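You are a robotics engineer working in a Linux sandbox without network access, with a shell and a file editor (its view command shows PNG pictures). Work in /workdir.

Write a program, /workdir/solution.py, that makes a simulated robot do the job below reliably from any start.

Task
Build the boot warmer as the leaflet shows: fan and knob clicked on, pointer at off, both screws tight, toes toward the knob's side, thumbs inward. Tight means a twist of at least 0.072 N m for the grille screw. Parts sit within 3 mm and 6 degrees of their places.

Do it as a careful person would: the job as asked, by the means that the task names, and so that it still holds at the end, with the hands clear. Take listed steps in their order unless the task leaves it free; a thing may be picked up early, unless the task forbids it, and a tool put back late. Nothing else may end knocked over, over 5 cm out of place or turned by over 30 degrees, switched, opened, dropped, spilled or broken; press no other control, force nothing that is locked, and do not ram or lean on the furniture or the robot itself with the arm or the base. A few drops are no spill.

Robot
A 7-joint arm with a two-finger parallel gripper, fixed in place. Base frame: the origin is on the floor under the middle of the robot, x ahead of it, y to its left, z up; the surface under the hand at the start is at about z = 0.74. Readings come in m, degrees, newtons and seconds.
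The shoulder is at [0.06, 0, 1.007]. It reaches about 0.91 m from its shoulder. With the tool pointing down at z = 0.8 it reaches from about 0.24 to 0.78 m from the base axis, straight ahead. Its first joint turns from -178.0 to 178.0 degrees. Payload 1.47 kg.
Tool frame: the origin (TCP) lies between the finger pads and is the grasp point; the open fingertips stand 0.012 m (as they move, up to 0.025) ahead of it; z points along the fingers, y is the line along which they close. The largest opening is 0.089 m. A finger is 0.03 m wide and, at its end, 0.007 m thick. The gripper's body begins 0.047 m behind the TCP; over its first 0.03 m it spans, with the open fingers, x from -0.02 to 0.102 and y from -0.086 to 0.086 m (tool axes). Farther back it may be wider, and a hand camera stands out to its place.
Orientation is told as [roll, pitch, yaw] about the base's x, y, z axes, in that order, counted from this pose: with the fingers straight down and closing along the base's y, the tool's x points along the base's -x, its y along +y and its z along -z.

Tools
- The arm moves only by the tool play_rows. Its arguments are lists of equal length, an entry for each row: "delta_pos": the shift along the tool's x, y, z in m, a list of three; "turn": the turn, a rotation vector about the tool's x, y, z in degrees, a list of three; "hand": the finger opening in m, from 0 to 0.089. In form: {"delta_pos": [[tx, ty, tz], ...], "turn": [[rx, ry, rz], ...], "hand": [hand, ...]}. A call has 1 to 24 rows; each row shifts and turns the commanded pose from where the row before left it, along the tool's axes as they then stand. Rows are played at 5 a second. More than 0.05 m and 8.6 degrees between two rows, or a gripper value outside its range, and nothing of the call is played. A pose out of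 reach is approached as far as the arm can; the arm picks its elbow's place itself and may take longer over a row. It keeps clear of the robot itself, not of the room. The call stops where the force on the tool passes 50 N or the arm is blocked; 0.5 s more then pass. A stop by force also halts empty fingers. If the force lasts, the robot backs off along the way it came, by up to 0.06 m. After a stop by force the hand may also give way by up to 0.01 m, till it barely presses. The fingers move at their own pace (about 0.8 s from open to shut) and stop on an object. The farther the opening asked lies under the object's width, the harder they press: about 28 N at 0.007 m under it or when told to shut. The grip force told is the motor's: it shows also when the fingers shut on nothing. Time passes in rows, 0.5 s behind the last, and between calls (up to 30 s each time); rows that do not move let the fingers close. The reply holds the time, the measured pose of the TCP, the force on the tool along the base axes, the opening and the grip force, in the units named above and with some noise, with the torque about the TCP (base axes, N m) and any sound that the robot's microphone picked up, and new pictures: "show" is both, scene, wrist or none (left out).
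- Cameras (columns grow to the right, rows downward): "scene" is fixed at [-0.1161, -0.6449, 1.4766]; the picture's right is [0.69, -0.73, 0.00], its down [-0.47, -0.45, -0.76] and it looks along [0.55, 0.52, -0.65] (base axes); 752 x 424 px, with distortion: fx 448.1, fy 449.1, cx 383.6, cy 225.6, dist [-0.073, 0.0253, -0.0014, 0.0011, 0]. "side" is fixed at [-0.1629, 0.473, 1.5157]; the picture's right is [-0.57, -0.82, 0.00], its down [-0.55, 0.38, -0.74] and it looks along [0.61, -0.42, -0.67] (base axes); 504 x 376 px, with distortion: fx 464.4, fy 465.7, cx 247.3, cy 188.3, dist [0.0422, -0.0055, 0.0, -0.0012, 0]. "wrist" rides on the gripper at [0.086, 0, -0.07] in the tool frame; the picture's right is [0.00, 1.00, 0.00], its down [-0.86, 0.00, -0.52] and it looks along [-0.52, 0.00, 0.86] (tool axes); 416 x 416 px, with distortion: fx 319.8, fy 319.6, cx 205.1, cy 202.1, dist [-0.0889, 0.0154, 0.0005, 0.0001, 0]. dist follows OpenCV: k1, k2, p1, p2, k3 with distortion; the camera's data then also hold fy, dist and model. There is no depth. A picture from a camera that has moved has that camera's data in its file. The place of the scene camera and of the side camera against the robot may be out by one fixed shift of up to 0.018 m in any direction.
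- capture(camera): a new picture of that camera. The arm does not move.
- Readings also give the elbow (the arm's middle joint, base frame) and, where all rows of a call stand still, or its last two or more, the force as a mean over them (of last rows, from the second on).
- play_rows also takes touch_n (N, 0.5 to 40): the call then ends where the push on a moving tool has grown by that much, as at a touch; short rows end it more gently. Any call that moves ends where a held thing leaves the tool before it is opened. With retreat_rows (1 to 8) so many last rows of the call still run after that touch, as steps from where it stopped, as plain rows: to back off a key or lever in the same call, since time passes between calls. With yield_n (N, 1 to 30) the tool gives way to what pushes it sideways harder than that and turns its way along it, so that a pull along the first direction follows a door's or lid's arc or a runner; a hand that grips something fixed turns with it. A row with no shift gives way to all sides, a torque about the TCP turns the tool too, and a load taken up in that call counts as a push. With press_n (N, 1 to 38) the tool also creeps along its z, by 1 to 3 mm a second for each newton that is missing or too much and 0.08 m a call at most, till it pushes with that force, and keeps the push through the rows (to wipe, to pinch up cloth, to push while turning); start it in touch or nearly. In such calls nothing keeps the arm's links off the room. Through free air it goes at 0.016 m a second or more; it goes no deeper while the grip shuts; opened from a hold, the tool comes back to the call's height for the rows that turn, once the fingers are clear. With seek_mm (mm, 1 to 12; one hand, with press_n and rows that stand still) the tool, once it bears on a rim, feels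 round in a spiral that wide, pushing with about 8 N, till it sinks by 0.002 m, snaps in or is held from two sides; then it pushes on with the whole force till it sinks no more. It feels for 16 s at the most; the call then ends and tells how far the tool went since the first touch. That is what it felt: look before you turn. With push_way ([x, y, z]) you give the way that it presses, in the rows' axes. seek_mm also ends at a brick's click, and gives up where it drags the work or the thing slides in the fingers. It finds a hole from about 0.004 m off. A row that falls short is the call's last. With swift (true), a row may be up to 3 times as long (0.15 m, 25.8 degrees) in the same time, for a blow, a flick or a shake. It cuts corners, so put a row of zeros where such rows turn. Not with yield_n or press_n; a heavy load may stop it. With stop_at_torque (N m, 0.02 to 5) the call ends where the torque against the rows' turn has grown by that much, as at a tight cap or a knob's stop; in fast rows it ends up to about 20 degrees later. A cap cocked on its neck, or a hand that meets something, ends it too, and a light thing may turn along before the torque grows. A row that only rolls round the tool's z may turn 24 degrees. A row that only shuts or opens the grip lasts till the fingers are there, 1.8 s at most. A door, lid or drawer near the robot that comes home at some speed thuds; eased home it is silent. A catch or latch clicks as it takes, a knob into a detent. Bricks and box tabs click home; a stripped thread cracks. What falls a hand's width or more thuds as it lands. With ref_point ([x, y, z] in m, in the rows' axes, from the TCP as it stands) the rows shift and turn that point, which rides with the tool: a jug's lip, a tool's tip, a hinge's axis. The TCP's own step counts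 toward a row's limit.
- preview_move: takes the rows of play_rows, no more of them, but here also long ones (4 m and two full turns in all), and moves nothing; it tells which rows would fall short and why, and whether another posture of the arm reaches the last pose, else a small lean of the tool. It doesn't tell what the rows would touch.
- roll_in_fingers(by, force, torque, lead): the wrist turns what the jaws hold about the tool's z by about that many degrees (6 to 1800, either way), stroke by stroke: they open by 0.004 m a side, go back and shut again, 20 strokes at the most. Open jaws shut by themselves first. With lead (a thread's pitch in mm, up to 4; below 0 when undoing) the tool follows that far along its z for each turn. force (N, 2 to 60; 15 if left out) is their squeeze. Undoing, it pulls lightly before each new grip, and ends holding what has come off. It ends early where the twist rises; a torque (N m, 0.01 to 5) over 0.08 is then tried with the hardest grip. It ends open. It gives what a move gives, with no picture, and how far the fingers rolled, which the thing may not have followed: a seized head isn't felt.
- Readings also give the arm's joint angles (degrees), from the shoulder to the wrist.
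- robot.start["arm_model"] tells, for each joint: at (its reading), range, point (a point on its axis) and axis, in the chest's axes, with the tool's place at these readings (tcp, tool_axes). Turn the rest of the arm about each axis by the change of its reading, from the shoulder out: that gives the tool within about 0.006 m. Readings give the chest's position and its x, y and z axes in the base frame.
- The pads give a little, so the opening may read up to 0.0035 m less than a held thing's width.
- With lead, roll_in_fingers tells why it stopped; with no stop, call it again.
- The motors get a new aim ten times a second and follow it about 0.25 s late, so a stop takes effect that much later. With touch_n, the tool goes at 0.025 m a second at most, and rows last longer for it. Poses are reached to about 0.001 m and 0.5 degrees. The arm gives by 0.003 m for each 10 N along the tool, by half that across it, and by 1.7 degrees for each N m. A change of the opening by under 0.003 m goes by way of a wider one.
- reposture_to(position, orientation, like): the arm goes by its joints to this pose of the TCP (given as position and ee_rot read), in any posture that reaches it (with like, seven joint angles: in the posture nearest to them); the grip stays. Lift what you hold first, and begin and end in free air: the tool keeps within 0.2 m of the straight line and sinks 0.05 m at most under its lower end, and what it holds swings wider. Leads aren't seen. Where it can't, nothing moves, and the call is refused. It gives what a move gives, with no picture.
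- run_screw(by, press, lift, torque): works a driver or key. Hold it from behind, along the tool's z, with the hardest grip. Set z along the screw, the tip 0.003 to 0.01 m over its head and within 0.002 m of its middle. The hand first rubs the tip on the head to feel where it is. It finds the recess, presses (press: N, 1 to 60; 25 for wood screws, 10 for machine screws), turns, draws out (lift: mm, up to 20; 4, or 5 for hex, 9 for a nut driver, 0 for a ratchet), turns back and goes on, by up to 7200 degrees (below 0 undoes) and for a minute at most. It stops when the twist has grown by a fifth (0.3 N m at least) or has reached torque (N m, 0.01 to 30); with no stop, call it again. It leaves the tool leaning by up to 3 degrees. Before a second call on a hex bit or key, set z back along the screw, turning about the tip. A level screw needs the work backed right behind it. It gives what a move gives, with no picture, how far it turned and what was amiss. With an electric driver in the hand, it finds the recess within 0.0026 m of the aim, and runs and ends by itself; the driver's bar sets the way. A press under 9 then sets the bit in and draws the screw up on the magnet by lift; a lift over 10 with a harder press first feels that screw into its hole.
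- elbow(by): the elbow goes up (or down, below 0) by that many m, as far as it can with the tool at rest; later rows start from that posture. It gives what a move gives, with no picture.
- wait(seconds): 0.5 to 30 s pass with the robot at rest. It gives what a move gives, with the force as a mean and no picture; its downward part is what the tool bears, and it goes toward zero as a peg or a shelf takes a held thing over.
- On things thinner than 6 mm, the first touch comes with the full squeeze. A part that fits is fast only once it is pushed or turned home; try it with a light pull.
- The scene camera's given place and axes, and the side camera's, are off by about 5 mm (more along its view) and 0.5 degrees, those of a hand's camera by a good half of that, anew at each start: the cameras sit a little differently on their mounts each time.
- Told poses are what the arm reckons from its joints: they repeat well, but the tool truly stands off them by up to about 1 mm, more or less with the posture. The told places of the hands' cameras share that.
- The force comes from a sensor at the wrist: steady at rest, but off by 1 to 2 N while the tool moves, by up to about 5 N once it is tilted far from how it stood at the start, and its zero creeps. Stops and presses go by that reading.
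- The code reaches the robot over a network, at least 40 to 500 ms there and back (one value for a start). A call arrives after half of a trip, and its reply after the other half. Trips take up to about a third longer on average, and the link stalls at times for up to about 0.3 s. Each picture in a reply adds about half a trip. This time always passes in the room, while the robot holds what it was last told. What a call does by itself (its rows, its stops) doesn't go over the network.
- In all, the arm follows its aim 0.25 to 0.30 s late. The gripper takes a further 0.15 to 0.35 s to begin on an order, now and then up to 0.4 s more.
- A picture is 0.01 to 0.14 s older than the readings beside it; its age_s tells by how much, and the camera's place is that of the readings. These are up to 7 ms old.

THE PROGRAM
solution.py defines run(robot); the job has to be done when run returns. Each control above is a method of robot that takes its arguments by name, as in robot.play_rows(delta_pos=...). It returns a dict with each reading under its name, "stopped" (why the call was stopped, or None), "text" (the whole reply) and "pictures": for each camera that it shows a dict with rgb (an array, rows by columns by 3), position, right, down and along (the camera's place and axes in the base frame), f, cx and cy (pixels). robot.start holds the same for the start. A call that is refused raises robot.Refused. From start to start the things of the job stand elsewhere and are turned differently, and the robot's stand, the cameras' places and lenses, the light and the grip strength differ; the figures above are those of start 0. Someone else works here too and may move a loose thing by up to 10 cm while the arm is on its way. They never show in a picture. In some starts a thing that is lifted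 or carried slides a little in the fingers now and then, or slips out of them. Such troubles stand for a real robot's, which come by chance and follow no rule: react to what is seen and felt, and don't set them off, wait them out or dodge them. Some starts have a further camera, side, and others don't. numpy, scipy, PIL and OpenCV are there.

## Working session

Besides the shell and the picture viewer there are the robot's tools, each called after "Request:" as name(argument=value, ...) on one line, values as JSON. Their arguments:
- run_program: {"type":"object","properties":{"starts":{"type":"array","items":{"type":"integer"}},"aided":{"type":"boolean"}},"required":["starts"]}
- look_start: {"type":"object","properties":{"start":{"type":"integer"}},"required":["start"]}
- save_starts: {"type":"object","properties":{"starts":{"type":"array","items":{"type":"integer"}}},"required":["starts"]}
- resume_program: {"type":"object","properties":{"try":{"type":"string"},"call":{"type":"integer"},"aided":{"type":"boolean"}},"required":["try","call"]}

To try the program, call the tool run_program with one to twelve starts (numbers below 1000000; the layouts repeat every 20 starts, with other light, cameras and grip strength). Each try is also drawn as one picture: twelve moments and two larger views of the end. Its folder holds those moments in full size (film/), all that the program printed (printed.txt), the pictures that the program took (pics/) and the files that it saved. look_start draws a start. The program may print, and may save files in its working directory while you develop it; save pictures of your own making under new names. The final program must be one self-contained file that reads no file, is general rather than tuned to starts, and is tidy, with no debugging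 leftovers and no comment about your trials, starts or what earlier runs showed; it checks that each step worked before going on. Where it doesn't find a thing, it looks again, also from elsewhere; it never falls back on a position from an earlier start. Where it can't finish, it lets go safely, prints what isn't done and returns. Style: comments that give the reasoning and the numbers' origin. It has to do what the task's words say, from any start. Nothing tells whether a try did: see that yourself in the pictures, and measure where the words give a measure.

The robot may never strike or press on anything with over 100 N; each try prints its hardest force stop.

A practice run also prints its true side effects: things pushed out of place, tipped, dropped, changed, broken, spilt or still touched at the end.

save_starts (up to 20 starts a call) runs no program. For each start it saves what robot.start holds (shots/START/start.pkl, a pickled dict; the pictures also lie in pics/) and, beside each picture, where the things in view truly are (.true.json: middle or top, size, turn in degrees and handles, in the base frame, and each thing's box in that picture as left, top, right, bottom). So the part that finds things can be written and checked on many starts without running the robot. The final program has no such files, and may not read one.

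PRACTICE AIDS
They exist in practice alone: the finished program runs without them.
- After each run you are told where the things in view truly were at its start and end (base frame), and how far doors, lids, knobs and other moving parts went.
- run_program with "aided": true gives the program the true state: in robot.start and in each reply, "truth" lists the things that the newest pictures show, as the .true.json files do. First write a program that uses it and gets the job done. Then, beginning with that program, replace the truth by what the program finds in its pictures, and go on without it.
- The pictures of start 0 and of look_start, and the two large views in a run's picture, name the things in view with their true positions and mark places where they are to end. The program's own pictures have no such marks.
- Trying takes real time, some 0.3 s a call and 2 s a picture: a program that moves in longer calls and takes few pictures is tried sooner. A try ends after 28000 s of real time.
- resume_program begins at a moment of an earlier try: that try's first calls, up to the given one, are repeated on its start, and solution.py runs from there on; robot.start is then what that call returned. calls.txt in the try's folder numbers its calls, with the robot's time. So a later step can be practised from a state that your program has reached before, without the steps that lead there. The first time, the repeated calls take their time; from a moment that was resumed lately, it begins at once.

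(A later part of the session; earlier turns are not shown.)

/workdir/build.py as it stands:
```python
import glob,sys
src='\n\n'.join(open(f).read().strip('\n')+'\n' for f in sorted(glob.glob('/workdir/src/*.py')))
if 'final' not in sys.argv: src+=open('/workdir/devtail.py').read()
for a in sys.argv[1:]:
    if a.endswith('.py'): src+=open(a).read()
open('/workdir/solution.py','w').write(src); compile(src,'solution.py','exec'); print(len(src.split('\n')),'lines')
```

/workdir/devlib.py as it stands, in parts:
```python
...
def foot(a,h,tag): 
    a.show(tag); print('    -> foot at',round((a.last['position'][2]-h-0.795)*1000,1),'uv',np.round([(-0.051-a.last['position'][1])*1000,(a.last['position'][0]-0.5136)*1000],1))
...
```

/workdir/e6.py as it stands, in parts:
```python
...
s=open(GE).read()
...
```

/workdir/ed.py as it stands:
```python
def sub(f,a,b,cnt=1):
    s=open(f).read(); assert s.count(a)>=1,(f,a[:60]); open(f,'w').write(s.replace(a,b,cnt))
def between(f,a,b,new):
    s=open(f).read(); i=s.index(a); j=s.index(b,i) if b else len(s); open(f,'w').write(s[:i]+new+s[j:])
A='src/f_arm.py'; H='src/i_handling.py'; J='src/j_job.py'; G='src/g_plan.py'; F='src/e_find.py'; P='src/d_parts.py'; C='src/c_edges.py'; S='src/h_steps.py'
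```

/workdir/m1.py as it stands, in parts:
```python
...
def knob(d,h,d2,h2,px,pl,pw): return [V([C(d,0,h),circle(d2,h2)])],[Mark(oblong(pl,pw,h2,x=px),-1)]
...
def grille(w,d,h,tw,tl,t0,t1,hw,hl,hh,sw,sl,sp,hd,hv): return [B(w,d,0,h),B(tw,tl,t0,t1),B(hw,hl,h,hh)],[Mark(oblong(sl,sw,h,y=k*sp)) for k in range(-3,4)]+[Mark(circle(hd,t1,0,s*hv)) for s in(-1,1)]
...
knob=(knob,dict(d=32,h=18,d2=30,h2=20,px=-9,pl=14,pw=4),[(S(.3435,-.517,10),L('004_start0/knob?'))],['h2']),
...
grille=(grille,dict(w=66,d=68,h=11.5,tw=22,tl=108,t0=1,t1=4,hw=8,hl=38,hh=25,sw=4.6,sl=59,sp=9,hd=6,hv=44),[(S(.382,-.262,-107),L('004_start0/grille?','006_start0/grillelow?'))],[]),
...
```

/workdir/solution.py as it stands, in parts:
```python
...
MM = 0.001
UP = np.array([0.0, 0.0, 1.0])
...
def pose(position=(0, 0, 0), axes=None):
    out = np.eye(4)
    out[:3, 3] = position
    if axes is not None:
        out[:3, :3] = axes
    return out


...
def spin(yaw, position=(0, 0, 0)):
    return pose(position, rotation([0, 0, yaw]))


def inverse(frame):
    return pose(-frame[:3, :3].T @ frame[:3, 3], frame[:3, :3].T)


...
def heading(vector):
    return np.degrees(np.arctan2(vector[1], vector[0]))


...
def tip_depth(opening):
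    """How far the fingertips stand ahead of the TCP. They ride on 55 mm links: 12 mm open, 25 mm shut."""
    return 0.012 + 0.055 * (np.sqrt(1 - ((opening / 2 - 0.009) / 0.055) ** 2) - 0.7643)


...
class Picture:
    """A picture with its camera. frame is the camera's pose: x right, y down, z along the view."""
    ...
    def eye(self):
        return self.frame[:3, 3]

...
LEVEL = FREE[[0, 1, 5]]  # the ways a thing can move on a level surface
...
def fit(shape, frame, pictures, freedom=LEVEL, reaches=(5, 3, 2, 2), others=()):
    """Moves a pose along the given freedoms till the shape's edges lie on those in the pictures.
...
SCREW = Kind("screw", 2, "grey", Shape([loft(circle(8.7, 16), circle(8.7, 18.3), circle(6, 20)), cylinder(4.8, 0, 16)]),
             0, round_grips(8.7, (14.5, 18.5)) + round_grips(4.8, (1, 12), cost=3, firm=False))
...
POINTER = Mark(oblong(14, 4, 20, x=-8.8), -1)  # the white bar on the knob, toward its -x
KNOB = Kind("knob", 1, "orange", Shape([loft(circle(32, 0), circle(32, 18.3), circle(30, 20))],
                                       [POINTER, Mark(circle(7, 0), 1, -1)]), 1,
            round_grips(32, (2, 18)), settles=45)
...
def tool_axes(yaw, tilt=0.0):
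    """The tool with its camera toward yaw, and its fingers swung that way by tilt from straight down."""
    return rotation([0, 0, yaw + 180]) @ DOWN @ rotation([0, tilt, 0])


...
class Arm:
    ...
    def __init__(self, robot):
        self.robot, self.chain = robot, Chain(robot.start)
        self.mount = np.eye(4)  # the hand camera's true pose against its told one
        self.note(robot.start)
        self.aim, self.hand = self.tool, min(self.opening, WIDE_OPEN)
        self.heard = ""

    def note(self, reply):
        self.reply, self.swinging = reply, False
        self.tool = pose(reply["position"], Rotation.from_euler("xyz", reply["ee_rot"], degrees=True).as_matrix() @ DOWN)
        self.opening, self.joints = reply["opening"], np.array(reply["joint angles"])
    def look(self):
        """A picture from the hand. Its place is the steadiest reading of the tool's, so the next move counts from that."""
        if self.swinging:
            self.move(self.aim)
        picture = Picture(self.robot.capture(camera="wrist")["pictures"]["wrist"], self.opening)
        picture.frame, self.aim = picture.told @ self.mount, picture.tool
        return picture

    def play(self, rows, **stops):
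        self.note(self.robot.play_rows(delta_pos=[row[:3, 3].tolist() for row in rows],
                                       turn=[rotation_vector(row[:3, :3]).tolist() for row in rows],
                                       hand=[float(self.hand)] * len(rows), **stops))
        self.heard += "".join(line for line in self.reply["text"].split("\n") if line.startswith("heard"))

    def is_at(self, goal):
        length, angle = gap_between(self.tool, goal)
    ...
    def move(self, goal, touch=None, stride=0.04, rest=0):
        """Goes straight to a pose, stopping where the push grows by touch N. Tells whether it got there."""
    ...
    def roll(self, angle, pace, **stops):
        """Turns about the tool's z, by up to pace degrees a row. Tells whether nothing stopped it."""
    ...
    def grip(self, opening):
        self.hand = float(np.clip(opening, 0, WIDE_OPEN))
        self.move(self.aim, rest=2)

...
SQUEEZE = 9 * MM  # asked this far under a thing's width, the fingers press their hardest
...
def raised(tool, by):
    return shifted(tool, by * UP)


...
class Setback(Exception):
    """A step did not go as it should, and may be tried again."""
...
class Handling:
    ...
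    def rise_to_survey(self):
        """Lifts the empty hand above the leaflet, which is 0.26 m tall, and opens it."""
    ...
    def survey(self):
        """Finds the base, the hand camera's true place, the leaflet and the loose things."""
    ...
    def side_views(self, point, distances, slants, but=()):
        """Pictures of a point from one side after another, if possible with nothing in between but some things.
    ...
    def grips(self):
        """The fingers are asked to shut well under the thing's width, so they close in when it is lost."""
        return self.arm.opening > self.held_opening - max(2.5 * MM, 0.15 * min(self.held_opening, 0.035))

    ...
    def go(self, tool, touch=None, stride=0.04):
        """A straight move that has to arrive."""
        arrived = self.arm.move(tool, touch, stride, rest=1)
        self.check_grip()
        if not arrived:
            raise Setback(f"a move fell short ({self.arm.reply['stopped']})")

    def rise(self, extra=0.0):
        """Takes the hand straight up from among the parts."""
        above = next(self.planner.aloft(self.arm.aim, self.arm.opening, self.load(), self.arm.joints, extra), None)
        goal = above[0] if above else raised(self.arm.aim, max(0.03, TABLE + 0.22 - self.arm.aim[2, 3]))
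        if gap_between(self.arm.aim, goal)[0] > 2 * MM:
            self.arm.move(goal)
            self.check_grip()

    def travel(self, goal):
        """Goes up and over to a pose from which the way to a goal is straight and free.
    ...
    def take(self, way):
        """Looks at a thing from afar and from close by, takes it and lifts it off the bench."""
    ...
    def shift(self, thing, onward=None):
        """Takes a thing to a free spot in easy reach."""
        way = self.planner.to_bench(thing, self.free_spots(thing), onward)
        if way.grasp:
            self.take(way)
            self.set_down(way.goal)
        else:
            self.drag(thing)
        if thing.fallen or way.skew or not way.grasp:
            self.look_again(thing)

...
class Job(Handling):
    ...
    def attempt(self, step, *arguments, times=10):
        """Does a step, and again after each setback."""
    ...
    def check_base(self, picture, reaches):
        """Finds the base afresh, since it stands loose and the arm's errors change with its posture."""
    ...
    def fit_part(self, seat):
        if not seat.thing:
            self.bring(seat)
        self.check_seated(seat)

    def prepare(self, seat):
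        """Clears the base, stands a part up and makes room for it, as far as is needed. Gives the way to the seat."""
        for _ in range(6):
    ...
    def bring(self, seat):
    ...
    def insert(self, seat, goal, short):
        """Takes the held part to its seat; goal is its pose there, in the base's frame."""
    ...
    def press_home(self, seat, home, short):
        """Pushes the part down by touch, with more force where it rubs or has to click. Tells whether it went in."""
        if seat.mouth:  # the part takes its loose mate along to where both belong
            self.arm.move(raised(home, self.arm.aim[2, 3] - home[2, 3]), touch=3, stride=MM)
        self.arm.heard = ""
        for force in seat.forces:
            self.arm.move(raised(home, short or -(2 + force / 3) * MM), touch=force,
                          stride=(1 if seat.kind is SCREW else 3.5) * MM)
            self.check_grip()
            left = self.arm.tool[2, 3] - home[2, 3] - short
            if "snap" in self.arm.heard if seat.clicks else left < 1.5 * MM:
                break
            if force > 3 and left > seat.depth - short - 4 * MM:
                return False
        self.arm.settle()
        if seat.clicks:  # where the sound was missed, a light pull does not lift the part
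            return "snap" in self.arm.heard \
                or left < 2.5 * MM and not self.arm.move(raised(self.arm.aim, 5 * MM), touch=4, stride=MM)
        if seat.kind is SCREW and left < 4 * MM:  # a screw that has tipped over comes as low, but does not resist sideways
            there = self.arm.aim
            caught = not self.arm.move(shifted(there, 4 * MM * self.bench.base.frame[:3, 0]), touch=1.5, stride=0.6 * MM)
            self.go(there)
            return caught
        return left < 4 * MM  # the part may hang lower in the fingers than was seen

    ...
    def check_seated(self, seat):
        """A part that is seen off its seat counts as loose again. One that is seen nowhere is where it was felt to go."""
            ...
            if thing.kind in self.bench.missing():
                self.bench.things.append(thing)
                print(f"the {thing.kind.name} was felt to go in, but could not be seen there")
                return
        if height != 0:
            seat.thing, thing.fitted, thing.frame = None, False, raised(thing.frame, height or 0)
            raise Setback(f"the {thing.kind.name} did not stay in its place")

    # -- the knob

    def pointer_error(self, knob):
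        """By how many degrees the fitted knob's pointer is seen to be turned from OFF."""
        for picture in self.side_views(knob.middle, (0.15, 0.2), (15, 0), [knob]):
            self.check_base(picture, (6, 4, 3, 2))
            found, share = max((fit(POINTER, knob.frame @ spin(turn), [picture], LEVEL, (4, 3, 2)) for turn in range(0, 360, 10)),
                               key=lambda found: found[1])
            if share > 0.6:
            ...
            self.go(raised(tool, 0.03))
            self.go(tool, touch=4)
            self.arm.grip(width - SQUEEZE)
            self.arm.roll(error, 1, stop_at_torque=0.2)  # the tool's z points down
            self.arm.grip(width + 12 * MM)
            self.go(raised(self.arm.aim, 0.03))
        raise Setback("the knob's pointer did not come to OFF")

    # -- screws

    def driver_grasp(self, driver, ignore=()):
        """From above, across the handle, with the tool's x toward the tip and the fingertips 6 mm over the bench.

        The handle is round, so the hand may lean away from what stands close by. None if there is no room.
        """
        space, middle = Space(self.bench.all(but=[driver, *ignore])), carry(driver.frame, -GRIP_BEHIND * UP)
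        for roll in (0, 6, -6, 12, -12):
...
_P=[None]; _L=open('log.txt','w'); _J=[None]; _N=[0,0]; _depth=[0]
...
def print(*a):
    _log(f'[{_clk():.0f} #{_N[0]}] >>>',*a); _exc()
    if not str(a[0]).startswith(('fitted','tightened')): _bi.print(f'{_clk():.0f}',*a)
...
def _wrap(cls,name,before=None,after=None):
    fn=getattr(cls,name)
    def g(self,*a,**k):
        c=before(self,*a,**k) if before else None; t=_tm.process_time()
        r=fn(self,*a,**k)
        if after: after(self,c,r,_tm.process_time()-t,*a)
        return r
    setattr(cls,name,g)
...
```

```bash
cd /workdir && for s in 3 4 5 14; do echo "== $s"; grep -n -B3 -A4 "heard" runs/051_start$s/log.txt | cut -c1-230 | head -24; done; grep -l "heard: pop" runs/*/log.txt
```

```text
== 3
87-      #74 play2  t122 p[0.4481, 0.0997, 0.8396] [-0.1, 0.3, 170.5] F[-0.2, 0.3, 0.1] Tz-0.01 op32.0/27.2 q7 24 
88-      #75 play5 T3 t124 p[0.4478, 0.0997, 0.8349] [0.3, -0.1, 170.0] F[-0.2, 0.4, 0.0] Tz0.0 op32.0/27.4 q7 25 
89-   enter True at -2.3 [[0.2, 0.4], [0.1, 0.8], [0.2, -0.2]] [-0.3, -0.4]
90:      #76 play4 T3 t126 p[0.4485, 0.0998, 0.8258] [0.0, 0.0, 170.0] F[0.9, 0.3, -2.0] Tz0.01 op32.0/27.1 q7 24 ['heard: snap', "stopped in row 4: the force on the tool changed by as much as was asked; the commanded pose now lie
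91-      #77 play1  t127 p[0.4485, 0.0998, 0.8258] [0.0, 0.0, 170.0] F[0.3, -0.2, -2.9] Tz-0.01 op32.0/27.9 q7 24 
92-   press True left 0.6 short 0
93-      #78 play1  t128 p[0.4485, 0.0998, 0.8258] [0.0, 0.0, 170.0] F[-0.1, -0.3, -3.1] Tz-0.01 op32.0/27.6 q7 24 
94-      #79 play3  t129 p[0.4484, 0.0996, 0.8263] [0.0, 0.0, 170.0] F[-0.2, 0.3, 0.3] Tz0.0 op38.0/0.0 q7 24 
--
110-      #90 play2  t144 p[0.4479, 0.0993, 0.8544] [0.0, 0.1, -179.9] F[-0.5, 0.1, -0.2] Tz0.0 op43.6/0.0 q7 14 
111-      #91 play2 T4 t146 p[0.4477, 0.0993, 0.8241] [0.0, 0.1, -179.9] F[0.0, 0.3, 0.0] Tz-0.01 op43.6/0.0 q7 14 
112-      #92 play3  t148 p[0.4477, 0.0996, 0.8242] [0.0, 0.1, -179.8] F[0.0, 0.4, 0.3] Tz0.05 op31.2/27.7 q7 14 
113:      #93 play13  t152 p[0.4477, 0.0997, 0.824] [0.0, 0.1, -168.2] F[-0.1, 0.1, 0.2] Tz0.0 op31.2/27.2 q7 3 ['heard: pop']
114:[152 #93] >>> roll -12.1 True [-0.02, -0.02, 0.0] [-0.1, 0.1, 0.2] None heard: snapheard: pop
115-      #94 play3  t154 p[0.4477, 0.0997, 0.824] [0.0, 0.1, -168.2] F[0.0, -0.1, 0.1] Tz0.0 op44.4/0.0 q7 3 
116-      #95 play2  t155 p[0.4478, 0.0998, 0.8546] [0.0, 0.1, -168.2] F[0.0, 0.1, -0.1] Tz-0.01 op44.4/0.0 q7 2 
117-      #96 play1  t156 p[0.4475, 0.0995, 0.8935] [0.0, 0.2, -168.2] F[-0.4, 0.4, 0.3] Tz-0.01 op44.4/0.0 q7 2 
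118-      #97 play3  t158 p[0.4479, 0.0994, 0.8938] [0.0, 0.1, -168.2] F[-0.1, 0.3, 0.2] Tz0.0 op88.8/0.2 q7 2 
== 4
87-      #74 play2  t116 p[0.449, -0.0008, 0.8387] [-0.1, -0.5, -169.9] F[-0.2, 0.1, 0.1] Tz0.0 op31.9/19.6 q7 -10 
88-      #75 play6 T3 t118 p[0.4488, -0.001, 0.8345] [-0.1, 0.2, -169.9] F[0.0, 0.2, 0.3] Tz0.0 op31.9/19.1 q7 -11 
89-   enter True at -1.7 [[-0.5, 0.4], [0.7, -0.0], [-0.4, 0.1]] [-0.3, -0.0]
90:      #76 play4 T3 t119 p[0.449, -0.0004, 0.8247] [0.0, 0.2, -169.9] F[1.2, 0.7, -1.7] Tz0.01 op31.9/19.2 q7 -10 ['heard: snap', "stopped in row 4: the force on the tool changed by as much as was asked; the commanded pose now l
91-      #77 play1  t120 p[0.449, -0.0004, 0.8247] [0.0, 0.2, -169.8] F[0.7, 0.6, -2.7] Tz0.01 op31.9/19.3 q7 -10 
92-   press True left 0.5 short 0
93-      #78 play1  t121 p[0.449, -0.0004, 0.8247] [0.0, 0.2, -169.9] F[0.4, 0.5, -2.8] Tz0.01 op31.9/19.2 q7 -10 
94-      #79 play3  t122 p[0.4489, -0.0004, 0.8256] [0.0, 0.2, -169.8] F[-0.3, 0.3, 0.4] Tz-0.01 op38.1/0.0 q7 -10 
--
110-      #90 play2  t135 p[0.4477, -0.0011, 0.8541] [0.1, -0.1, -179.6] F[-0.4, 0.1, 0.3] Tz0.0 op43.7/0.1 q7 -0 
111-      #91 play2 T4 t137 p[0.4479, -0.0009, 0.8247] [0.1, 0.0, -179.6] F[0.0, 0.3, 0.5] Tz0.0 op43.7/0.1 q7 -0 
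112-      #92 play3  t139 p[0.4477, -0.0002, 0.8247] [0.0, 0.0, -179.5] F[-0.5, 2.8, 0.7] Tz-0.01 op31.6/19.2 q7 -0 
113:      #93 play9  t141 p[0.448, -0.0005, 0.8245] [0.0, 0.0, 171.6] F[-1.4, 2.1, 0.4] Tz0.01 op31.6/19.3 q7 8 ['heard: pop']
114:[141 #93] >>> roll 8.8 True [0.02, 0.03, 0.01] [-1.4, 2.1, 0.4] None heard: snapheard: pop
115-      #94 play3  t143 p[0.448, -0.0006, 0.8245] [-0.1, 0.0, 171.6] F[0.1, 0.3, 0.5] Tz0.0 op43.7/0.0 q7 8 
116-      #95 play2  t144 p[0.4477, -0.0006, 0.8542] [-0.1, 0.0, 171.6] F[0.0, 0.4, 0.4] Tz0.0 op43.7/0.0 q7 8 
117-      #96 play1  t145 p[0.4486, -0.0004, 0.8942] [-0.1, 0.1, 171.6] F[-0.1, 0.3, 0.1] Tz0.01 op43.7/0.1 q7 8 
118-      #97 play3  t147 p[0.4483, -0.001, 0.8936] [-0.1, 0.1, 171.6] F[-0.2, 0.1, 0.6] Tz0.0 op88.7/0.1 q7 8 
== 5
164-      #125 play2  t173 p[0.4485, -0.1008, 0.8397] [0.2, 0.4, -136.2] F[0.0, -0.1, -0.1] Tz0.0 op31.5/27.3 q7 -59 
165-      #126 play6 T3 t175 p[0.4488, -0.0999, 0.8342] [0.1, 0.0, -135.7] F[1.0, -0.1, 0.4] Tz0.01 op31.5/27.3 q7 -59 
166-   enter True at -2.7 [[0.4, 0.7], [-0.6, -0.6], [0.7, -0.2]] [0.8, 0.6]
167:      #127 play4 T3 t176 p[0.4492, -0.1, 0.825] [0.2, 0.1, -135.7] F[3.8, 0.6, -2.2] Tz0.01 op31.5/26.9 q7 -59 ['heard: snap', "stopped in row 4: the force on the tool changed by as much as was asked; the commanded pose now li
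168-      #128 play1  t177 p[0.4492, -0.0999, 0.825] [0.3, 0.0, -135.8] F[1.2, 0.2, -2.1] Tz-0.01 op31.5/27.3 q7 -58 
169-   press True left 0.1 short 0
170-      #129 play1  t178 p[0.4492, -0.1, 0.825] [0.3, 0.0, -135.8] F[0.7, 0.0, -3.0] Tz-0.06 op31.5/27.9 q7 -58 
171:      #130 play3  t180 p[0.4491, -0.0995, 0.8259] [0.2, 0.0, -135.8] F[0.1, 0.0, -0.1] Tz0.0 op37.1/0.0 q7 -58 ['heard: pop']
172-      #131 play5  t182 p[0.4494, -0.0993, 0.8709] [0.3, 0.0, -135.8] F[-0.1, -0.2, -0.2] Tz0.0 op37.1/0.1 q7 -58 
173-      #132 play1  t182 p[0.4494, -0.0993, 0.8952] [0.3, 0.0, -135.8] F[0.0, -0.1, 0.0] Tz0.0 op37.1/0.1 q7 -58 
174-      picture 28
175-   base 1.00 d[0.1, -0.2, 0.0] r[0.0, 0.0, -0.0] (514.0,-100.4,795.0;-90.0)
--
188-      #142 play2 T4 t195 p[0.4475, -0.0994, 0.8243] [0.0, 0.1, 179.9] F[-0.1, -0.2, 0.0] Tz0.01 op44.1/0.0 q7 -14 
189-      #143 play3  t197 p[0.4475, -0.0996, 0.8245] [0.0, 0.1, 179.9] F[0.2, -0.3, 0.1] Tz0.01 op30.8/27.5 q7 -14 
190-      #144 play17  t202 p[0.4476, -0.1002, 0.8243] [0.1, 0.1, -163.3] F[0.3, -0.3, -0.1] Tz0.0 op30.8/27.3 q7 -31 
191:[202 #144] >>> roll -16.7 True [0.02, 0.04, 0.0] [0.3, -0.3, -0.1] None heard: snapheard: pop
192-      #145 play3  t203 p[0.4476, -0.1002, 0.8243] [0.1, 0.1, -163.3] F[0.1, 0.0, -0.1] Tz0.01 op44.1/0.2 q7 -31 
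193-      #146 play2  t204 p[0.4481, -0.0998, 0.8549] [0.1, 0.1, -163.3] F[0.1, -0.2, -0.1] Tz0.01 op44.1/0.0 q7 -31 
194-      #147 play1  t205 p[0.4483, -0.0996, 0.8942] [0.2, 0.2, -163.3] F[-0.1, -0.6, -0.1] Tz0.01 op44.1/0.1 q7 -31 
195-      #148 play3  t207 p[0.4483, -0.0999, 0.894] [0.1, 0.1, -163.3] F[0.1, 0.0, -0.2] Tz0.0 op88.9/0.1 q7 -31 
== 14
169-      #130 play2 T7 t186 p[0.5411, -0.098, 0.8388] [0.0, -14.9, 164.2] F[-0.2, 0.2, 2.4] Tz0.01 op32.0/25.0 q7 3 
170-   enter True at -1.4 [[-1.7, 0.5], [0.1, -0.8], [0.0, 0.6]] [-0.3, -0.6]
171-      #131 play4 T3 t188 p[0.5414, -0.0978, 0.8386] [-0.1, -14.9, 164.2] F[1.5, 0.1, 0.6] Tz0.0 op32.0/24.4 q7 3 ["stopped in row 2: the force on the tool changed by as much as was asked; the commanded pose now lies on the row
172:      #132 play5 T7 t189 p[0.5428, -0.0977, 0.8284] [-0.1, -14.6, 164.2] F[2.2, -0.2, -0.7] Tz0.01 op32.0/24.2 q7 3 ['heard: snap', "stopped in row 5: the force on the tool changed by as much as was asked; the commanded pose n
173-      #133 play1  t190 p[0.5428, -0.0976, 0.8284] [-0.1, -14.6, 164.2] F[2.1, -0.4, -1.5] Tz0.01 op32.0/25.0 q7 3 
174-   press True left 0.2 short 0
175-      #134 play1  t191 p[0.5428, -0.0976, 0.8284] [-0.1, -14.6, 164.2] F[2.1, -0.3, -1.5] Tz0.01 op32.0/24.9 q7 3 
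176-      #135 play3  t193 p[0.5428, -0.0976, 0.8295] [-0.1, -14.6, 164.2] F[-0.2, -0.1, 0.1] Tz0.0 op38.0/0.0 q7 3 
--
192-      #146 play2  t207 p[0.5485, -0.0987, 0.855] [0.0, 0.1, 180.0] F[-0.1, 0.1, 0.1] Tz0.01 op43.7/0.1 q7 -12 
193-      #147 play2 T4 t209 p[0.5481, -0.0991, 0.8249] [0.0, 0.1, 179.9] F[-0.3, 0.1, 0.1] Tz0.0 op43.7/0.0 q7 -12 
194-      #148 play3  t211 p[0.5481, -0.0995, 0.8251] [0.1, 0.1, 179.9] F[0.0, -1.8, 0.7] Tz-0.01 op31.2/20.5 q7 -12 
195:      #149 play20  t216 p[0.5485, -0.0992, 0.8246] [0.1, -0.1, -160.2] F[-1.6, -1.7, 0.2] Tz0.01 op31.2/20.3 q7 -31 ['heard: pop']
196:[216 #149] >>> roll -19.6 True [-0.04, 0.02, 0.01] [-1.6, -1.7, 0.2] None heard: snapheard: pop
197-      #150 play3  t217 p[0.5489, -0.0988, 0.8246] [0.1, -0.1, -160.2] F[0.1, -0.2, -0.2] Tz0.01 op43.9/0.0 q7 -31 
198-      #151 play2  t218 p[0.5482, -0.0989, 0.8548] [0.1, 0.0, -160.2] F[-0.1, 0.1, 0.1] Tz0.01 op43.9/0.1 q7 -31 
199-      #152 play1  t219 p[0.548, -0.0988, 0.8938] [0.1, 0.0, -160.2] F[-0.2, 0.0, 0.1] Tz0.01 op43.9/0.0 q7 -31 
200-      #153 play3  t221 p[0.5483, -0.0991, 0.8929] [0.1, 0.0, -160.2] F[-0.1, 0.0, -0.2] Tz0.01 op88.9/0.1 q7 -31 
runs/036_start25/log.txt
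runs/036_start29/log.txt
runs/043_start62/log.txt
runs/051_start14/log.txt
runs/051_start3/log.txt
runs/051_start4/log.txt
runs/051_start5/log.txt
```

```bash
cd /workdir && for r in 036_start25 036_start29 043_start62; do echo "== $r"; n=$(grep -n "heard: pop" runs/$r/log.txt | head -1 | cut -d: -f1); head -$n runs/$r/log.txt | grep "====" | tail -1;  grep -B6 -A3 "heard: pop" runs/$r/log.txt | cut -c1-190 | head -24; done; echo; grep -h -o "heard: [a-z ,]*" runs/*/log.txt | sort | uniq -c; grep -l "heard: snap" runs/*/log.txt | wc -l
```

```text
== 036_start25
[2981] ==== call 1441 fit_part ['knob']
   enter True at -1.5 [[1.0, 0.1], [0.0, -0.0], [0.3, -0.1]] [1.3, -0.6]
      #1504 play4 T3 t3117 p[0.4493, -0.1023, 0.8259] [-0.2, -6.8, 119.9] F[1.8, -0.4, 0.3] Tz-0.01 op31.7/24.2 q7 38 ["stopped in row 4: the force on the tool changed by as much as was aske
      #1505 play3 T7 t3118 p[0.4496, -0.1024, 0.8249] [-0.1, -6.8, 119.8] F[0.8, 0.3, 0.3] Tz-0.04 op31.7/24.3 q7 38 ['heard: snap', "stopped in row 3: the force on the tool changed by as mu
      #1506 play1  t3119 p[0.4495, -0.1023, 0.8249] [-0.1, -6.8, 119.8] F[0.3, 0.3, -0.5] Tz-0.03 op31.7/24.3 q7 38 
   press True left 1.8 short 0
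      #1507 play1  t3120 p[0.4495, -0.1022, 0.8249] [-0.3, -6.9, 119.8] F[0.3, 0.2, -0.6] Tz-0.02 op31.7/24.8 q7 38 
      #1508 play3  t3122 p[0.4495, -0.1023, 0.8248] [-0.3, -6.9, 119.3] F[-0.1, -0.6, -0.7] Tz-0.01 op37.6/0.2 q7 39 ['heard: pop']
      #1509 play5  t3124 p[0.4496, -0.1029, 0.8701] [-0.3, -6.9, 119.3] F[-0.1, -0.7, -0.7] Tz0.0 op37.6/0.1 q7 39 
      #1510 play1  t3124 p[0.4512, -0.1048, 0.8956] [-0.2, -7.0, 119.4] F[-0.7, -0.6, -0.7] Tz0.0 op37.6/0.1 q7 40 
      picture 341
== 036_start29
[2368] ==== call 1006 fit_part ['knob']
      #1066 play2  t2487 p[0.4473, -0.0512, 0.8409] [0.0, -0.1, 150.1] F[-0.2, 0.1, -0.5] Tz0.0 op31.7/16.9 q7 22 
      #1067 play6 T3 t2488 p[0.4481, -0.0511, 0.8355] [0.0, 0.0, 150.1] F[1.0, 0.2, 0.2] Tz0.01 op31.7/16.9 q7 22 
   enter True at -2.3 [[0.5, 0.6], [0.7, 0.4], [0.0, -0.2]] [0.9, -0.1]
      #1068 play4 T3 t2490 p[0.4485, -0.0511, 0.826] [-0.1, 0.0, 150.2] F[3.2, 1.5, -3.0] Tz0.02 op31.7/17.0 q7 22 ['heard: snap', "stopped in row 4: the force on the tool changed by as much
      #1069 play1  t2491 p[0.4486, -0.051, 0.8259] [0.0, 0.0, 150.2] F[1.5, 0.3, -3.3] Tz0.05 op31.7/16.3 q7 22 
   press True left 0.1 short 0
      #1070 play1  t2492 p[0.4486, -0.0512, 0.8272] [0.1, 0.3, 150.2] F[-1.1, 0.9, 0.0] Tz0.0 op31.7/16.7 q7 23 ['heard: pop']
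      #1071 play3  t2494 p[0.4487, -0.0511, 0.8271] [0.1, 0.4, 150.2] F[-0.2, 0.2, -0.5] Tz0.01 op37.6/0.0 q7 23 
      #1072 play5  t2495 p[0.448, -0.0513, 0.8723] [0.1, 0.4, 150.2] F[-0.5, 0.0, -0.8] Tz-0.01 op37.6/0.1 q7 22 
      #1073 play1  t2496 p[0.4478, -0.0513, 0.8946] [0.1, 0.4, 150.2] F[-0.3, 0.0, -0.2] Tz0.0 op37.6/0.1 q7 22 
== 043_start62
[719] ==== call 459 fit_part ['knob']
      #480 play5 T3 t746 p[0.3867, 0.3171, 0.8346] [-0.2, 0.3, -134.9] F[0.4, 0.1, 0.7] Tz0.03 op31.9/23.4 q7 -1 
   enter True at -2.5 [[0.2, 0.1], [0.4, 0.3], [-0.3, -0.6]] [0.4, 0.2]
      #481 play4 T3 t748 p[0.3869, 0.3176, 0.8256] [0.0, 0.3, -134.8] F[-0.1, 0.8, -0.1] Tz0.05 op31.9/23.1 q7 -1 ['heard: snap', "stopped in row 4: the force on the tool changed by as much 
      #482 play1  t748 p[0.3869, 0.3176, 0.8256] [0.0, 0.3, -134.8] F[0.0, 0.6, -0.4] Tz0.04 op31.9/23.3 q7 -1 
   press True left 0.5 short 0
      #483 play1  t749 p[0.3869, 0.3176, 0.8256] [0.0, 0.3, -134.8] F[0.1, 0.8, -0.5] Tz0.05 op31.9/22.4 q7 -1 
      #484 play3  t751 p[0.387, 0.3177, 0.8263] [0.0, 0.3, -134.3] F[0.4, 0.0, 0.6] Tz0.02 op38.0/0.0 q7 -1 ['heard: pop']
      #485 play5  t753 p[0.3867, 0.3179, 0.8713] [0.0, 0.4, -134.3] F[0.2, 0.0, 0.4] Tz0.02 op38.0/0.1 q7 -1 
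      #486 play1  t753 p[0.3867, 0.3177, 0.8943] [0.0, 0.4, -134.3] F[0.1, -0.3, 0.8] Tz0.02 op38.0/0.0 q7 -1 
      picture 65

      7 heard: pop
     50 heard: snap
      4 heard: snapheard
    102 heard: thud
      7 heard: thud, thud
34
```

```bash
cd /workdir && grep -h -A3 "heard: snap" runs/04[3-5]*/log.txt | grep -E "^ +#" | sed -E 's/p\[[^]]*\] \[[^]]*\] //; s/"stopped.*//' | cut -c1-100 | paste - - - | cut -c1-230 | sed -E 's/ +/ /g' | head -40
```

```text
 #76 play4 T3 t138 F[0.1, 0.6, -2.1] Tz0.01 op16.1/19.3 q7 78 ['heard: snap', 	 #77 play1 t139 F[1.6, 1.8, -3.6] Tz0.0 op16.1/18.8 q7 78 	 #78 play1 t140 F[1.8, 1.6, -3.8] Tz-0.01 op16.1/19.1 q7 78 
 #488 play4 T3 t965 F[1.2, 1.5, -2.1] Tz0.05 op31.6/27.2 q7 -75 ['heard: snap', 	 #489 play1 t966 F[0.6, 1.9, -2.8] Tz0.04 op31.6/27.6 q7 -75 	 #490 play1 t968 F[0.3, 1.8, -3.0] Tz0.05 op31.6/28.0 q7 -75 
 #76 play4 T3 t115 F[1.7, -0.5, -1.7] Tz-0.01 op15.9/22.6 q7 73 ['heard: snap', 	 #77 play1 t116 F[0.9, -0.3, -2.5] Tz-0.01 op15.9/21.7 q7 73 	 #78 play1 t117 F[0.8, -0.2, -2.7] Tz-0.01 op15.9/22.4 q7 73 
 #910 play4 T3 t1360 F[0.9, -1.3, -1.5] Tz0.02 op32.0/27.6 q7 -20 ['heard: snap', 	 #911 play1 t1361 F[-2.2, -1.2, -1.5] Tz0.03 op32.0/27.8 q7 -19 	 #912 play1 t1362 F[-2.1, -1.4, -1.6] Tz0.01 op32.0/27.6 q7 -19 
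 #76 play4 T3 t142 F[0.8, -0.2, 0.0] Tz0.0 op15.9/21.3 q7 0 ['heard: snap', 	 #77 play1 t143 F[0.9, -0.4, -0.6] Tz0.0 op15.9/21.5 q7 0 	 #78 play1 t144 F[0.8, -0.5, -0.8] Tz0.0 op15.9/21.0 q7 0 
 #672 play4 T3 t1316 F[0.8, 1.4, -0.1] Tz0.01 op32.1/22.6 q7 -0 ['heard: snap', 	 #673 play1 t1317 F[0.4, 0.3, -1.0] Tz-0.02 op32.1/22.4 q7 -0 	 #674 play1 t1318 F[-0.1, -0.2, -1.5] Tz-0.02 op32.1/22.6 q7 -0 
 #76 play4 T3 t115 F[2.4, -0.4, -0.6] Tz0.01 op16.0/23.5 q7 -1 ['heard: snap', 	 #77 play1 t116 F[2.1, -0.7, -1.3] Tz-0.01 op16.0/23.5 q7 -1 	 #78 play1 t117 F[1.6, -1.1, -1.7] Tz-0.01 op16.0/23.5 q7 -1 
 #481 play4 T3 t748 F[-0.1, 0.8, -0.1] Tz0.05 op31.9/23.1 q7 -1 ['heard: snap', 	 #482 play1 t748 F[0.0, 0.6, -0.4] Tz0.04 op31.9/23.3 q7 -1 	 #483 play1 t749 F[0.1, 0.8, -0.5] Tz0.05 op31.9/22.4 q7 -1 
```

```bash
cd /workdir && python3 - <<'EOF'
import re,glob
n=m=0
for f in glob.glob('/workdir/runs/0[3-4]*/log.txt'):
    t=open(f).read()
    for blk in t.split('==== call')[1:]:
        if ("['knob']" in blk[:60] or "['fan wheel']" in blk[:60]) and 'press True' in blk:
            n+=1; m+='heard: snap' in blk
print('presses',n,'with snap',m)
from ed import *
sub(A,'''        self.mount = np.eye(4)  # the hand camera's true pose against its told one
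''','''        self.mount = np.eye(4)  # the hand camera's true pose against its told one
        self.clicked = False  # a catch snaps as it takes and pops as it lets go; this tells which was heard last
''')
sub(A,'''        self.heard = ""

    def note(self, reply):
        self.reply, self.swinging = reply, False
''','''
    def listen(self, reply):
        for line in reply["text"].split("\\n"):
            if line.startswith("heard") and ("snap" in line or "pop" in line):
                self.clicked = line.rfind("snap") > line.rfind("pop")
        return reply

    def note(self, reply):
        self.reply, self.swinging = self.listen(reply), False
''')
sub(A,'''Picture(self.robot.capture(camera="wrist")["pictures"]''','''Picture(self.listen(self.robot.capture(camera="wrist"))["pictures"]''')
sub(A,'''        self.heard += "".join(line for line in self.reply["text"].split("\\n") if line.startswith("heard"))
''','')
sub(J,'''        if not seat.thing:
            self.bring(seat)
        self.check_seated(seat)
''','''        if not seat.thing:
            self.bring(seat)
        if seat.clicks:
            self.click_on(seat)
        self.check_seated(seat)
''')
sub(J,'''        self.take(way)
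        self.insert(seat, goal, way.short)
''','''        self.take(way)
        if seat.clicks:  # a grip would twist its catch open again, so it is let go before that takes
            self.arm.clicked, way = False, way._replace(short=4 * MM)
        self.insert(seat, goal, way.short)
''')
sub(J,'''        self.arm.heard = ""
''','')
sub(J,'''            if "snap" in self.arm.heard if seat.clicks else left < 1.5 * MM:''','''            if left < 1.5 * MM:''')
between(J,'''        if seat.clicks:  # where the sound was missed''','''        if seat.kind is SCREW and left < 4''','')
between(J,'    # -- the knob','    # -- screws','''    # -- fan and knob

    def click_on(self, seat):
        """Has a part that stands on its shaft click home; the knob with its pointer at OFF.

        A twist of some 0.06 N m opens the catch, so the pointer is set before the click, and checked again after it.
        """
        thing = seat.thing
        for _ in range(7):
            error = self.pointer_error(thing) if thing.kind is KNOB else 0.0
            if error is None:
                break
            if abs(error) > (4 if self.arm.clicked else 2.5):  # 6 degrees are allowed, and 1 may be misjudged
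                self.turn_knob(thing, error)
            elif self.arm.clicked:
                return
            elif not self.press_on(seat):
                break
        seat.thing, thing.fitted, self.doubted = None, False, thing
        raise Setback(f"the {thing.kind.name} did not click on as it should")

    def come_over(self, thing, height, opening):
        """Brings the upright hand down over a part on the base, with the pads closing along the base's length, clear of
        the grille. Gives the pose, 15 mm lower, in which the fingertips are so high over the part's foot."""
        tool = pose(thing.frame[:3, 3] + height * UP, tool_axes(heading(self.bench.base.frame[:3, 1])))
        tool = raised(tool, tip_depth(opening))
        self.rise()
        self.arm.grip(opening)
        self.travel(raised(tool, 0.03))
        self.go(raised(tool, 0.03))
        return tool

    def press_on(self, seat):
        """Pushes on a part's top with the shut fingertips, harder each time. Tells whether it clicked."""
        home = self.come_over(seat.thing, seat.kind.shape.corners[:, 2].max(), 0)
        self.go(raised(home, 0.012))
        for force in seat.forces:
            if not self.arm.clicked:
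                self.arm.move(raised(home, -(2 + force / 3) * MM), touch=force, stride=1.5 * MM)
        clicked = self.arm.clicked
        self.go(raised(self.arm.aim, 0.03))
        return clicked

    def pointer_error(self, knob):
        """By how many degrees the pointer of the knob on its shaft is seen to be turned from OFF, or None."""
        for picture in self.side_views(knob.middle, (0.15, 0.2), (15, 0), [knob]):
            self.check_base(picture, (6, 4, 3, 2))
            found, share = max((fit(POINTER, spin(turn, UP * height * MM), [picture], LEVEL, (4, 3, 2))
                                for turn in range(0, 360, 10) for height in (0, 3)), key=lambda found: found[1])
            if share > 0.6:
                return heading((inverse(knob.frame) @ found)[:3, 0])
        return None

    def turn_knob(self, knob, error):
        """Turns the knob back by so much. If it had clicked, it is drawn up clear of its catch, to be pressed on anew."""
        width, clicked = knob.kind.grips[0].width, self.arm.clicked
        self.go(self.come_over(knob, 4 * MM, width + 12 * MM), touch=4)
        self.arm.grip(width - SQUEEZE)
        self.arm.roll(error, 1, stop_at_torque=0.2)  # the tool's z points down
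        if clicked:
            self.go(raised(self.arm.aim, 4 * MM), touch=10, stride=MM)
        self.arm.grip(width + 12 * MM)
        self.go(raised(self.arm.aim, 0.03))

''')
sub(J,'fit(POINTER, spin(turn, UP * height * MM),','fit(POINTER, knob.frame @ spin(turn, UP * height * MM),')
sub(J,"Gives the pose, 15 mm lower,","Gives the pose, 30 mm lower,")
EOF
cat > x_knob.py <<'EOF'

def _tk():
    t=[t for t in _P[0].truth if 'knob' in t['name']]
    return t and (np.round(np.array(t[0]['centre'])*1e3,1).tolist(),t[0]['yaw'],t[0].get('tilt'))
_wrap(Job,'pointer_error',None,lambda s,c,r,t,*a:print('pointer',r and round(r,1),s.arm.clicked,_tk()))
_wrap(Job,'press_on',None,lambda s,c,r,t,*a:print('press_on',r,s.arm.clicked))
_wrap(Job,'turn_knob',None,lambda s,c,r,t,*a:print('turned',s.arm.clicked))
def _build(self):
    self.survey(); self.attempt(self.fit_part,self.seats[0],times=3); seat=self.seats[5]
    self.attempt(self.fit_part,seat,times=3); k=seat.thing; print('--- twist off, no lift')
    self.arm.clicked=False; self.turn_knob(k,7); self.pointer_error(k); self.press_on(seat); print('--- mend')
    self.attempt(self.fit_part,seat,times=3)
    self.rise_to_survey(); print('end',self.arm.clicked)
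Job.build=_build
Job.give_up=lambda s:None
EOF
python3 build.py x_knob.py; grep -n "heard" solution.py | cut -c1-140
```

```text
presses 44 with snap 44
2740 lines
1224:        self.clicked = False  # a catch snaps as it takes and pops as it lets go; this tells which was heard last
1230:            if line.startswith("heard") and ("snap" in line or "pop" in line):
```

Request:
run_program(starts=[3,4,5,14], aided=true)

```text
start 3: the program ran to its end; ended at 405 s after 243 calls; force stops 0; side effects: none; picture: runs/052_start3/film.png
truly, at the start (base frame, m): filter pad middle [0.548, -0.13, 0.748], turned -169.0 degrees; fan grille middle [0.689, -0.313, 0.752], turned -85.0 degrees; scent pod middle [0.373, 0.272, 0.758], turned 170.0 degrees; boot tube middle [0.726, 0.295, 0.795], turned -167.0 degrees; drip collar middle [0.405, 0.507, 0.746], turned 64.0 degrees; boot nozzle middle [0.466, 0.307, 0.77], turned 170.0 degrees; glove tube middle [0.395, 0.356, 0.772], turned -158.0 degrees; glove nozzle middle [0.351, -0.086, 0.775], turned 159.0 degrees; scent pod middle [0.305, 0.361, 0.758], turned -77.0 degrees; boot tube middle [0.508, 0.466, 0.795], turned -139.0 degrees; drip collar middle [0.633, 0.484, 0.746], turned -13.0 degrees; boot nozzle middle [0.586, 0.354, 0.77], turned 99.0 degrees; glove tube middle [0.659, 0.258, 0.772], turned 120.0 degrees; glove nozzle middle [0.401, -0.327, 0.775], turned -32.0 degrees; fan wheel middle [0.638, -0.117, 0.752], turned -71.0 degrees; grille screw middle [0.457, -0.109, 0.75], turned -69.0 degrees
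truly, at the end (base frame, m): filter pad middle [0.548, -0.13, 0.748], turned -169.0 degrees; fan grille middle [0.689, -0.313, 0.752], turned -85.0 degrees; scent pod middle [0.373, 0.272, 0.758], turned 170.0 degrees; boot tube middle [0.726, 0.295, 0.795], turned -167.0 degrees; drip collar middle [0.405, 0.507, 0.746], turned 64.0 degrees; boot nozzle middle [0.466, 0.307, 0.77], turned 170.0 degrees; glove tube middle [0.395, 0.356, 0.772], turned -158.0 degrees; glove nozzle middle [0.351, -0.086, 0.775], turned 159.0 degrees; scent pod middle [0.305, 0.361, 0.758], turned -77.0 degrees; boot tube middle [0.508, 0.466, 0.795], turned -139.0 degrees; drip collar middle [0.633, 0.484, 0.746], turned -13.0 degrees; boot nozzle middle [0.586, 0.354, 0.77], turned 99.0 degrees; glove tube middle [0.659, 0.258, 0.772], turned 120.0 degrees; glove nozzle middle [0.401, -0.327, 0.775], turned -32.0 degrees; fan wheel middle [0.529, 0.1, 0.772], turned -120.0 degrees; grille screw middle [0.457, -0.109, 0.75], turned -69.0 degrees
144 press_on True True
162 setback: the fingers did not close on the knob as they should
296 pointer -2.0 False ([449.0, 100.0, 807.0], -91.0, 0)
309 press_on True True
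315 pointer -2.0 True ([449.0, 100.0, 805.0], -91.0, 0)
315 --- twist off, no lift
332 turned False
338 pointer -8.7 False ([449.0, 99.0, 805.0], -98.0, 0)
350 press_on True True
350 --- mend
356 pointer -8.4 True ([449.0, 100.0, 805.0], -98.0, 0)
376 turned False
382 pointer -1.3 False ([449.0, 100.0, 807.0], -91.0, 0)
394 press_on True True
400 pointer -1.6 True ([449.0, 100.0, 805.0], -91.0, 0)
405 end True

start 4: the program ran to its end; ended at 301 s after 211 calls; force stops 0; side effects: none; picture: runs/052_start4/film.png
truly, at the start (base frame, m): filter pad middle [0.456, -0.461, 0.748], turned 126.0 degrees; fan grille middle [0.688, -0.421, 0.752], turned -66.0 degrees; scent pod middle [0.377, 0.137, 0.758], turned -104.0 degrees; boot tube middle [0.664, 0.105, 0.795], turned 44.0 degrees; drip collar middle [0.543, 0.203, 0.746], turned -78.0 degrees; boot nozzle middle [0.377, 0.394, 0.77], turned 84.0 degrees; glove tube middle [0.615, 0.46, 0.772], turned -46.0 degrees; glove nozzle middle [0.63, -0.317, 0.775], turned -75.0 degrees; scent pod middle [0.332, 0.206, 0.758], turned 132.0 degrees; boot tube middle [0.465, 0.28, 0.795], turned 79.0 degrees; drip collar middle [0.724, 0.373, 0.746], turned -156.0 degrees; boot nozzle middle [0.467, 0.376, 0.77], turned -177.0 degrees; glove tube middle [0.562, 0.403, 0.772], turned -39.0 degrees; glove nozzle middle [0.626, -0.228, 0.775], turned -100.0 degrees; fan wheel middle [0.34, -0.316, 0.752], turned 142.0 degrees; grille screw middle [0.461, -0.169, 0.75], turned -82.0 degrees
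truly, at the end (base frame, m): filter pad middle [0.456, -0.461, 0.748], turned 126.0 degrees; fan grille middle [0.688, -0.421, 0.752], turned -66.0 degrees; scent pod middle [0.377, 0.137, 0.758], turned -104.0 degrees; boot tube middle [0.664, 0.105, 0.795], turned 44.0 degrees; drip collar middle [0.543, 0.203, 0.746], turned -78.0 degrees; boot nozzle middle [0.377, 0.394, 0.77], turned 84.0 degrees; glove tube middle [0.615, 0.46, 0.772], turned -46.0 degrees; glove nozzle middle [0.63, -0.317, 0.775], turned -75.0 degrees; scent pod middle [0.332, 0.206, 0.758], turned 132.0 degrees; boot tube middle [0.465, 0.28, 0.795], turned 79.0 degrees; drip collar middle [0.724, 0.373, 0.746], turned -156.0 degrees; boot nozzle middle [0.467, 0.376, 0.77], turned -177.0 degrees; glove tube middle [0.562, 0.403, 0.772], turned -39.0 degrees; glove nozzle middle [0.626, -0.228, 0.775], turned -100.0 degrees; fan wheel middle [0.529, 0.0, 0.772], turned 120.0 degrees; grille screw middle [0.461, -0.169, 0.75], turned -82.0 degrees
136 press_on True True
178 pointer -9.8 False ([449.0, 0.0, 807.0], -100.0, 0)
194 turned False
200 pointer -0.0 False ([449.0, 0.0, 807.0], -89.0, 0)
212 press_on True True
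218 pointer -0.3 True ([449.0, 0.0, 805.0], -89.0, 0)
218 --- twist off, no lift
234 turned False
239 pointer -6.4 False ([449.0, -1.0, 805.0], -97.0, 0)
251 press_on True True
251 --- mend
256 pointer -6.2 True ([449.0, 0.0, 805.0], -97.0, 0)
274 turned False
279 pointer -1.1 False ([449.0, 0.0, 807.0], -91.0, 0)
291 press_on True True
296 pointer -2.7 True ([449.0, 0.0, 805.0], -91.0, 0)
301 end True

start 5: the program ran to its end; ended at 277 s after 195 calls; force stops 0; side effects: none; picture: runs/052_start5/film.png
truly, at the start (base frame, m): filter pad middle [0.569, -0.297, 0.748], turned 1.0 degrees; fan grille middle [0.461, -0.312, 0.752], turned -96.0 degrees; scent pod middle [0.331, -0.253, 0.758], turned -24.0 degrees; boot tube middle [0.658, 0.135, 0.795], turned -40.0 degrees; drip collar middle [0.452, 0.121, 0.746], turned -102.0 degrees; boot nozzle middle [0.672, -0.101, 0.77], turned -166.0 degrees; glove tube middle [0.545, 0.126, 0.772], turned 55.0 degrees; glove nozzle middle [0.548, -0.639, 0.775], turned -38.0 degrees; scent pod middle [0.342, 0.057, 0.758], turned -60.0 degrees; boot tube middle [0.435, 0.38, 0.795], turned 176.0 degrees; drip collar middle [0.419, 0.247, 0.746], turned 67.0 degrees; boot nozzle middle [0.503, 0.229, 0.77], turned 180.0 degrees; glove tube middle [0.315, 0.154, 0.772], turned 29.0 degrees; glove nozzle middle [0.586, -0.494, 0.775], turned -24.0 degrees; fan wheel middle [0.342, -0.506, 0.752], turned 29.0 degrees; grille screw middle [0.621, -0.382, 0.75], turned -36.0 degrees
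truly, at the end (base frame, m): filter pad middle [0.569, -0.297, 0.748], turned 1.0 degrees; fan grille middle [0.461, -0.312, 0.752], turned -96.0 degrees; scent pod middle [0.331, -0.253, 0.758], turned -24.0 degrees; boot tube middle [0.658, 0.135, 0.795], turned -40.0 degrees; drip collar middle [0.452, 0.121, 0.746], turned -102.0 degrees; boot nozzle middle [0.672, -0.101, 0.77], turned -166.0 degrees; glove tube middle [0.545, 0.126, 0.772], turned 55.0 degrees; glove nozzle middle [0.548, -0.639, 0.775], turned -38.0 degrees; scent pod middle [0.342, 0.057, 0.758], turned -60.0 degrees; boot tube middle [0.435, 0.38, 0.795], turned 176.0 degrees; drip collar middle [0.419, 0.247, 0.746], turned 67.0 degrees; boot nozzle middle [0.503, 0.229, 0.77], turned 180.0 degrees; glove tube middle [0.315, 0.154, 0.772], turned 29.0 degrees; glove nozzle middle [0.586, -0.494, 0.775], turned -24.0 degrees; fan wheel middle [0.529, -0.1, 0.772], turned 0.0 degrees; timer knob middle [0.449, -0.1, 0.805], turned -91.0 degrees
133 press_on True True
178 pointer -1.6 False ([449.0, -100.0, 807.0], -91.0, 0)
189 press_on True True
194 pointer -1.5 True ([449.0, -100.0, 805.0], -91.0, 0)
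194 --- twist off, no lift
210 turned False
215 pointer -8.0 False ([449.0, -100.0, 805.0], -98.0, 0)
227 press_on True True
227 --- mend
232 pointer -7.9 True ([449.0, -100.0, 805.0], -98.0, 0)
250 turned False
255 pointer -1.5 False ([449.0, -100.0, 807.0], -91.0, 0)
266 press_on True True
272 pointer -1.1 True ([449.0, -100.0, 805.0], -91.0, 0)
276 end True

start 14: the program ran to its end; ended at 289 s after 204 calls; force stops 0; side effects: none; picture: runs/052_start14/film.png
truly, at the start (base frame, m): filter pad middle [0.421, -0.345, 0.748], turned -2.0 degrees; fan grille middle [0.799, -0.375, 0.752], turned -147.0 degrees; scent pod middle [0.451, 0.185, 0.758], turned 91.0 degrees; boot tube middle [0.652, 0.219, 0.795], turned 148.0 degrees; drip collar middle [0.525, 0.109, 0.746], turned -85.0 degrees; boot nozzle middle [0.595, 0.12, 0.77], turned 1.0 degrees; glove tube middle [0.469, 0.31, 0.772], turned 122.0 degrees; glove nozzle middle [0.525, -0.483, 0.775], turned -128.0 degrees; scent pod middle [0.51, 0.176, 0.758], turned 159.0 degrees; boot tube middle [0.447, 0.097, 0.795], turned 51.0 degrees; drip collar middle [0.745, 0.339, 0.746], turned 153.0 degrees; boot nozzle middle [0.692, 0.13, 0.77], turned -143.0 degrees; glove tube middle [0.76, -0.004, 0.772], turned 177.0 degrees; glove nozzle middle [0.7, -0.385, 0.775], turned -54.0 degrees; fan wheel middle [0.442, -0.25, 0.752], turned 2.0 degrees; grille screw middle [0.538, -0.383, 0.75], turned -142.0 degrees
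truly, at the end (base frame, m): filter pad middle [0.421, -0.345, 0.748], turned -2.0 degrees; fan grille middle [0.799, -0.375, 0.752], turned -147.0 degrees; scent pod middle [0.451, 0.185, 0.758], turned 91.0 degrees; boot tube middle [0.652, 0.219, 0.795], turned 148.0 degrees; drip collar middle [0.525, 0.109, 0.746], turned -85.0 degrees; boot nozzle middle [0.595, 0.12, 0.77], turned 1.0 degrees; glove tube middle [0.469, 0.31, 0.772], turned 122.0 degrees; glove nozzle middle [0.525, -0.483, 0.775], turned -128.0 degrees; scent pod middle [0.51, 0.176, 0.758], turned 159.0 degrees; boot tube middle [0.447, 0.097, 0.795], turned 51.0 degrees; drip collar middle [0.745, 0.339, 0.746], turned 153.0 degrees; boot nozzle middle [0.692, 0.13, 0.77], turned -143.0 degrees; glove tube middle [0.76, -0.004, 0.772], turned 177.0 degrees; glove nozzle middle [0.7, -0.385, 0.775], turned -54.0 degrees; fan wheel middle [0.629, -0.1, 0.772], turned 0.0 degrees; timer knob middle [0.549, -0.1, 0.805], turned -90.0 degrees
144 press_on True True
188 pointer -1.0 False ([549.0, -100.0, 807.0], -91.0, 0)
199 press_on True True
205 pointer -1.8 True ([549.0, -100.0, 805.0], -91.0, 0)
205 --- twist off, no lift
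221 turned False
226 pointer -8.5 False ([549.0, -100.0, 805.0], -98.0, 0)
238 press_on True True
238 --- mend
244 pointer -8.6 True ([549.0, -100.0, 805.0], -98.0, 0)
261 turned False
267 pointer -0.1 False ([549.0, -100.0, 807.0], -90.0, 0)
278 press_on True True
284 pointer -0.7 True ([549.0, -100.0, 805.0], -90.0, 0)
289 end True
```

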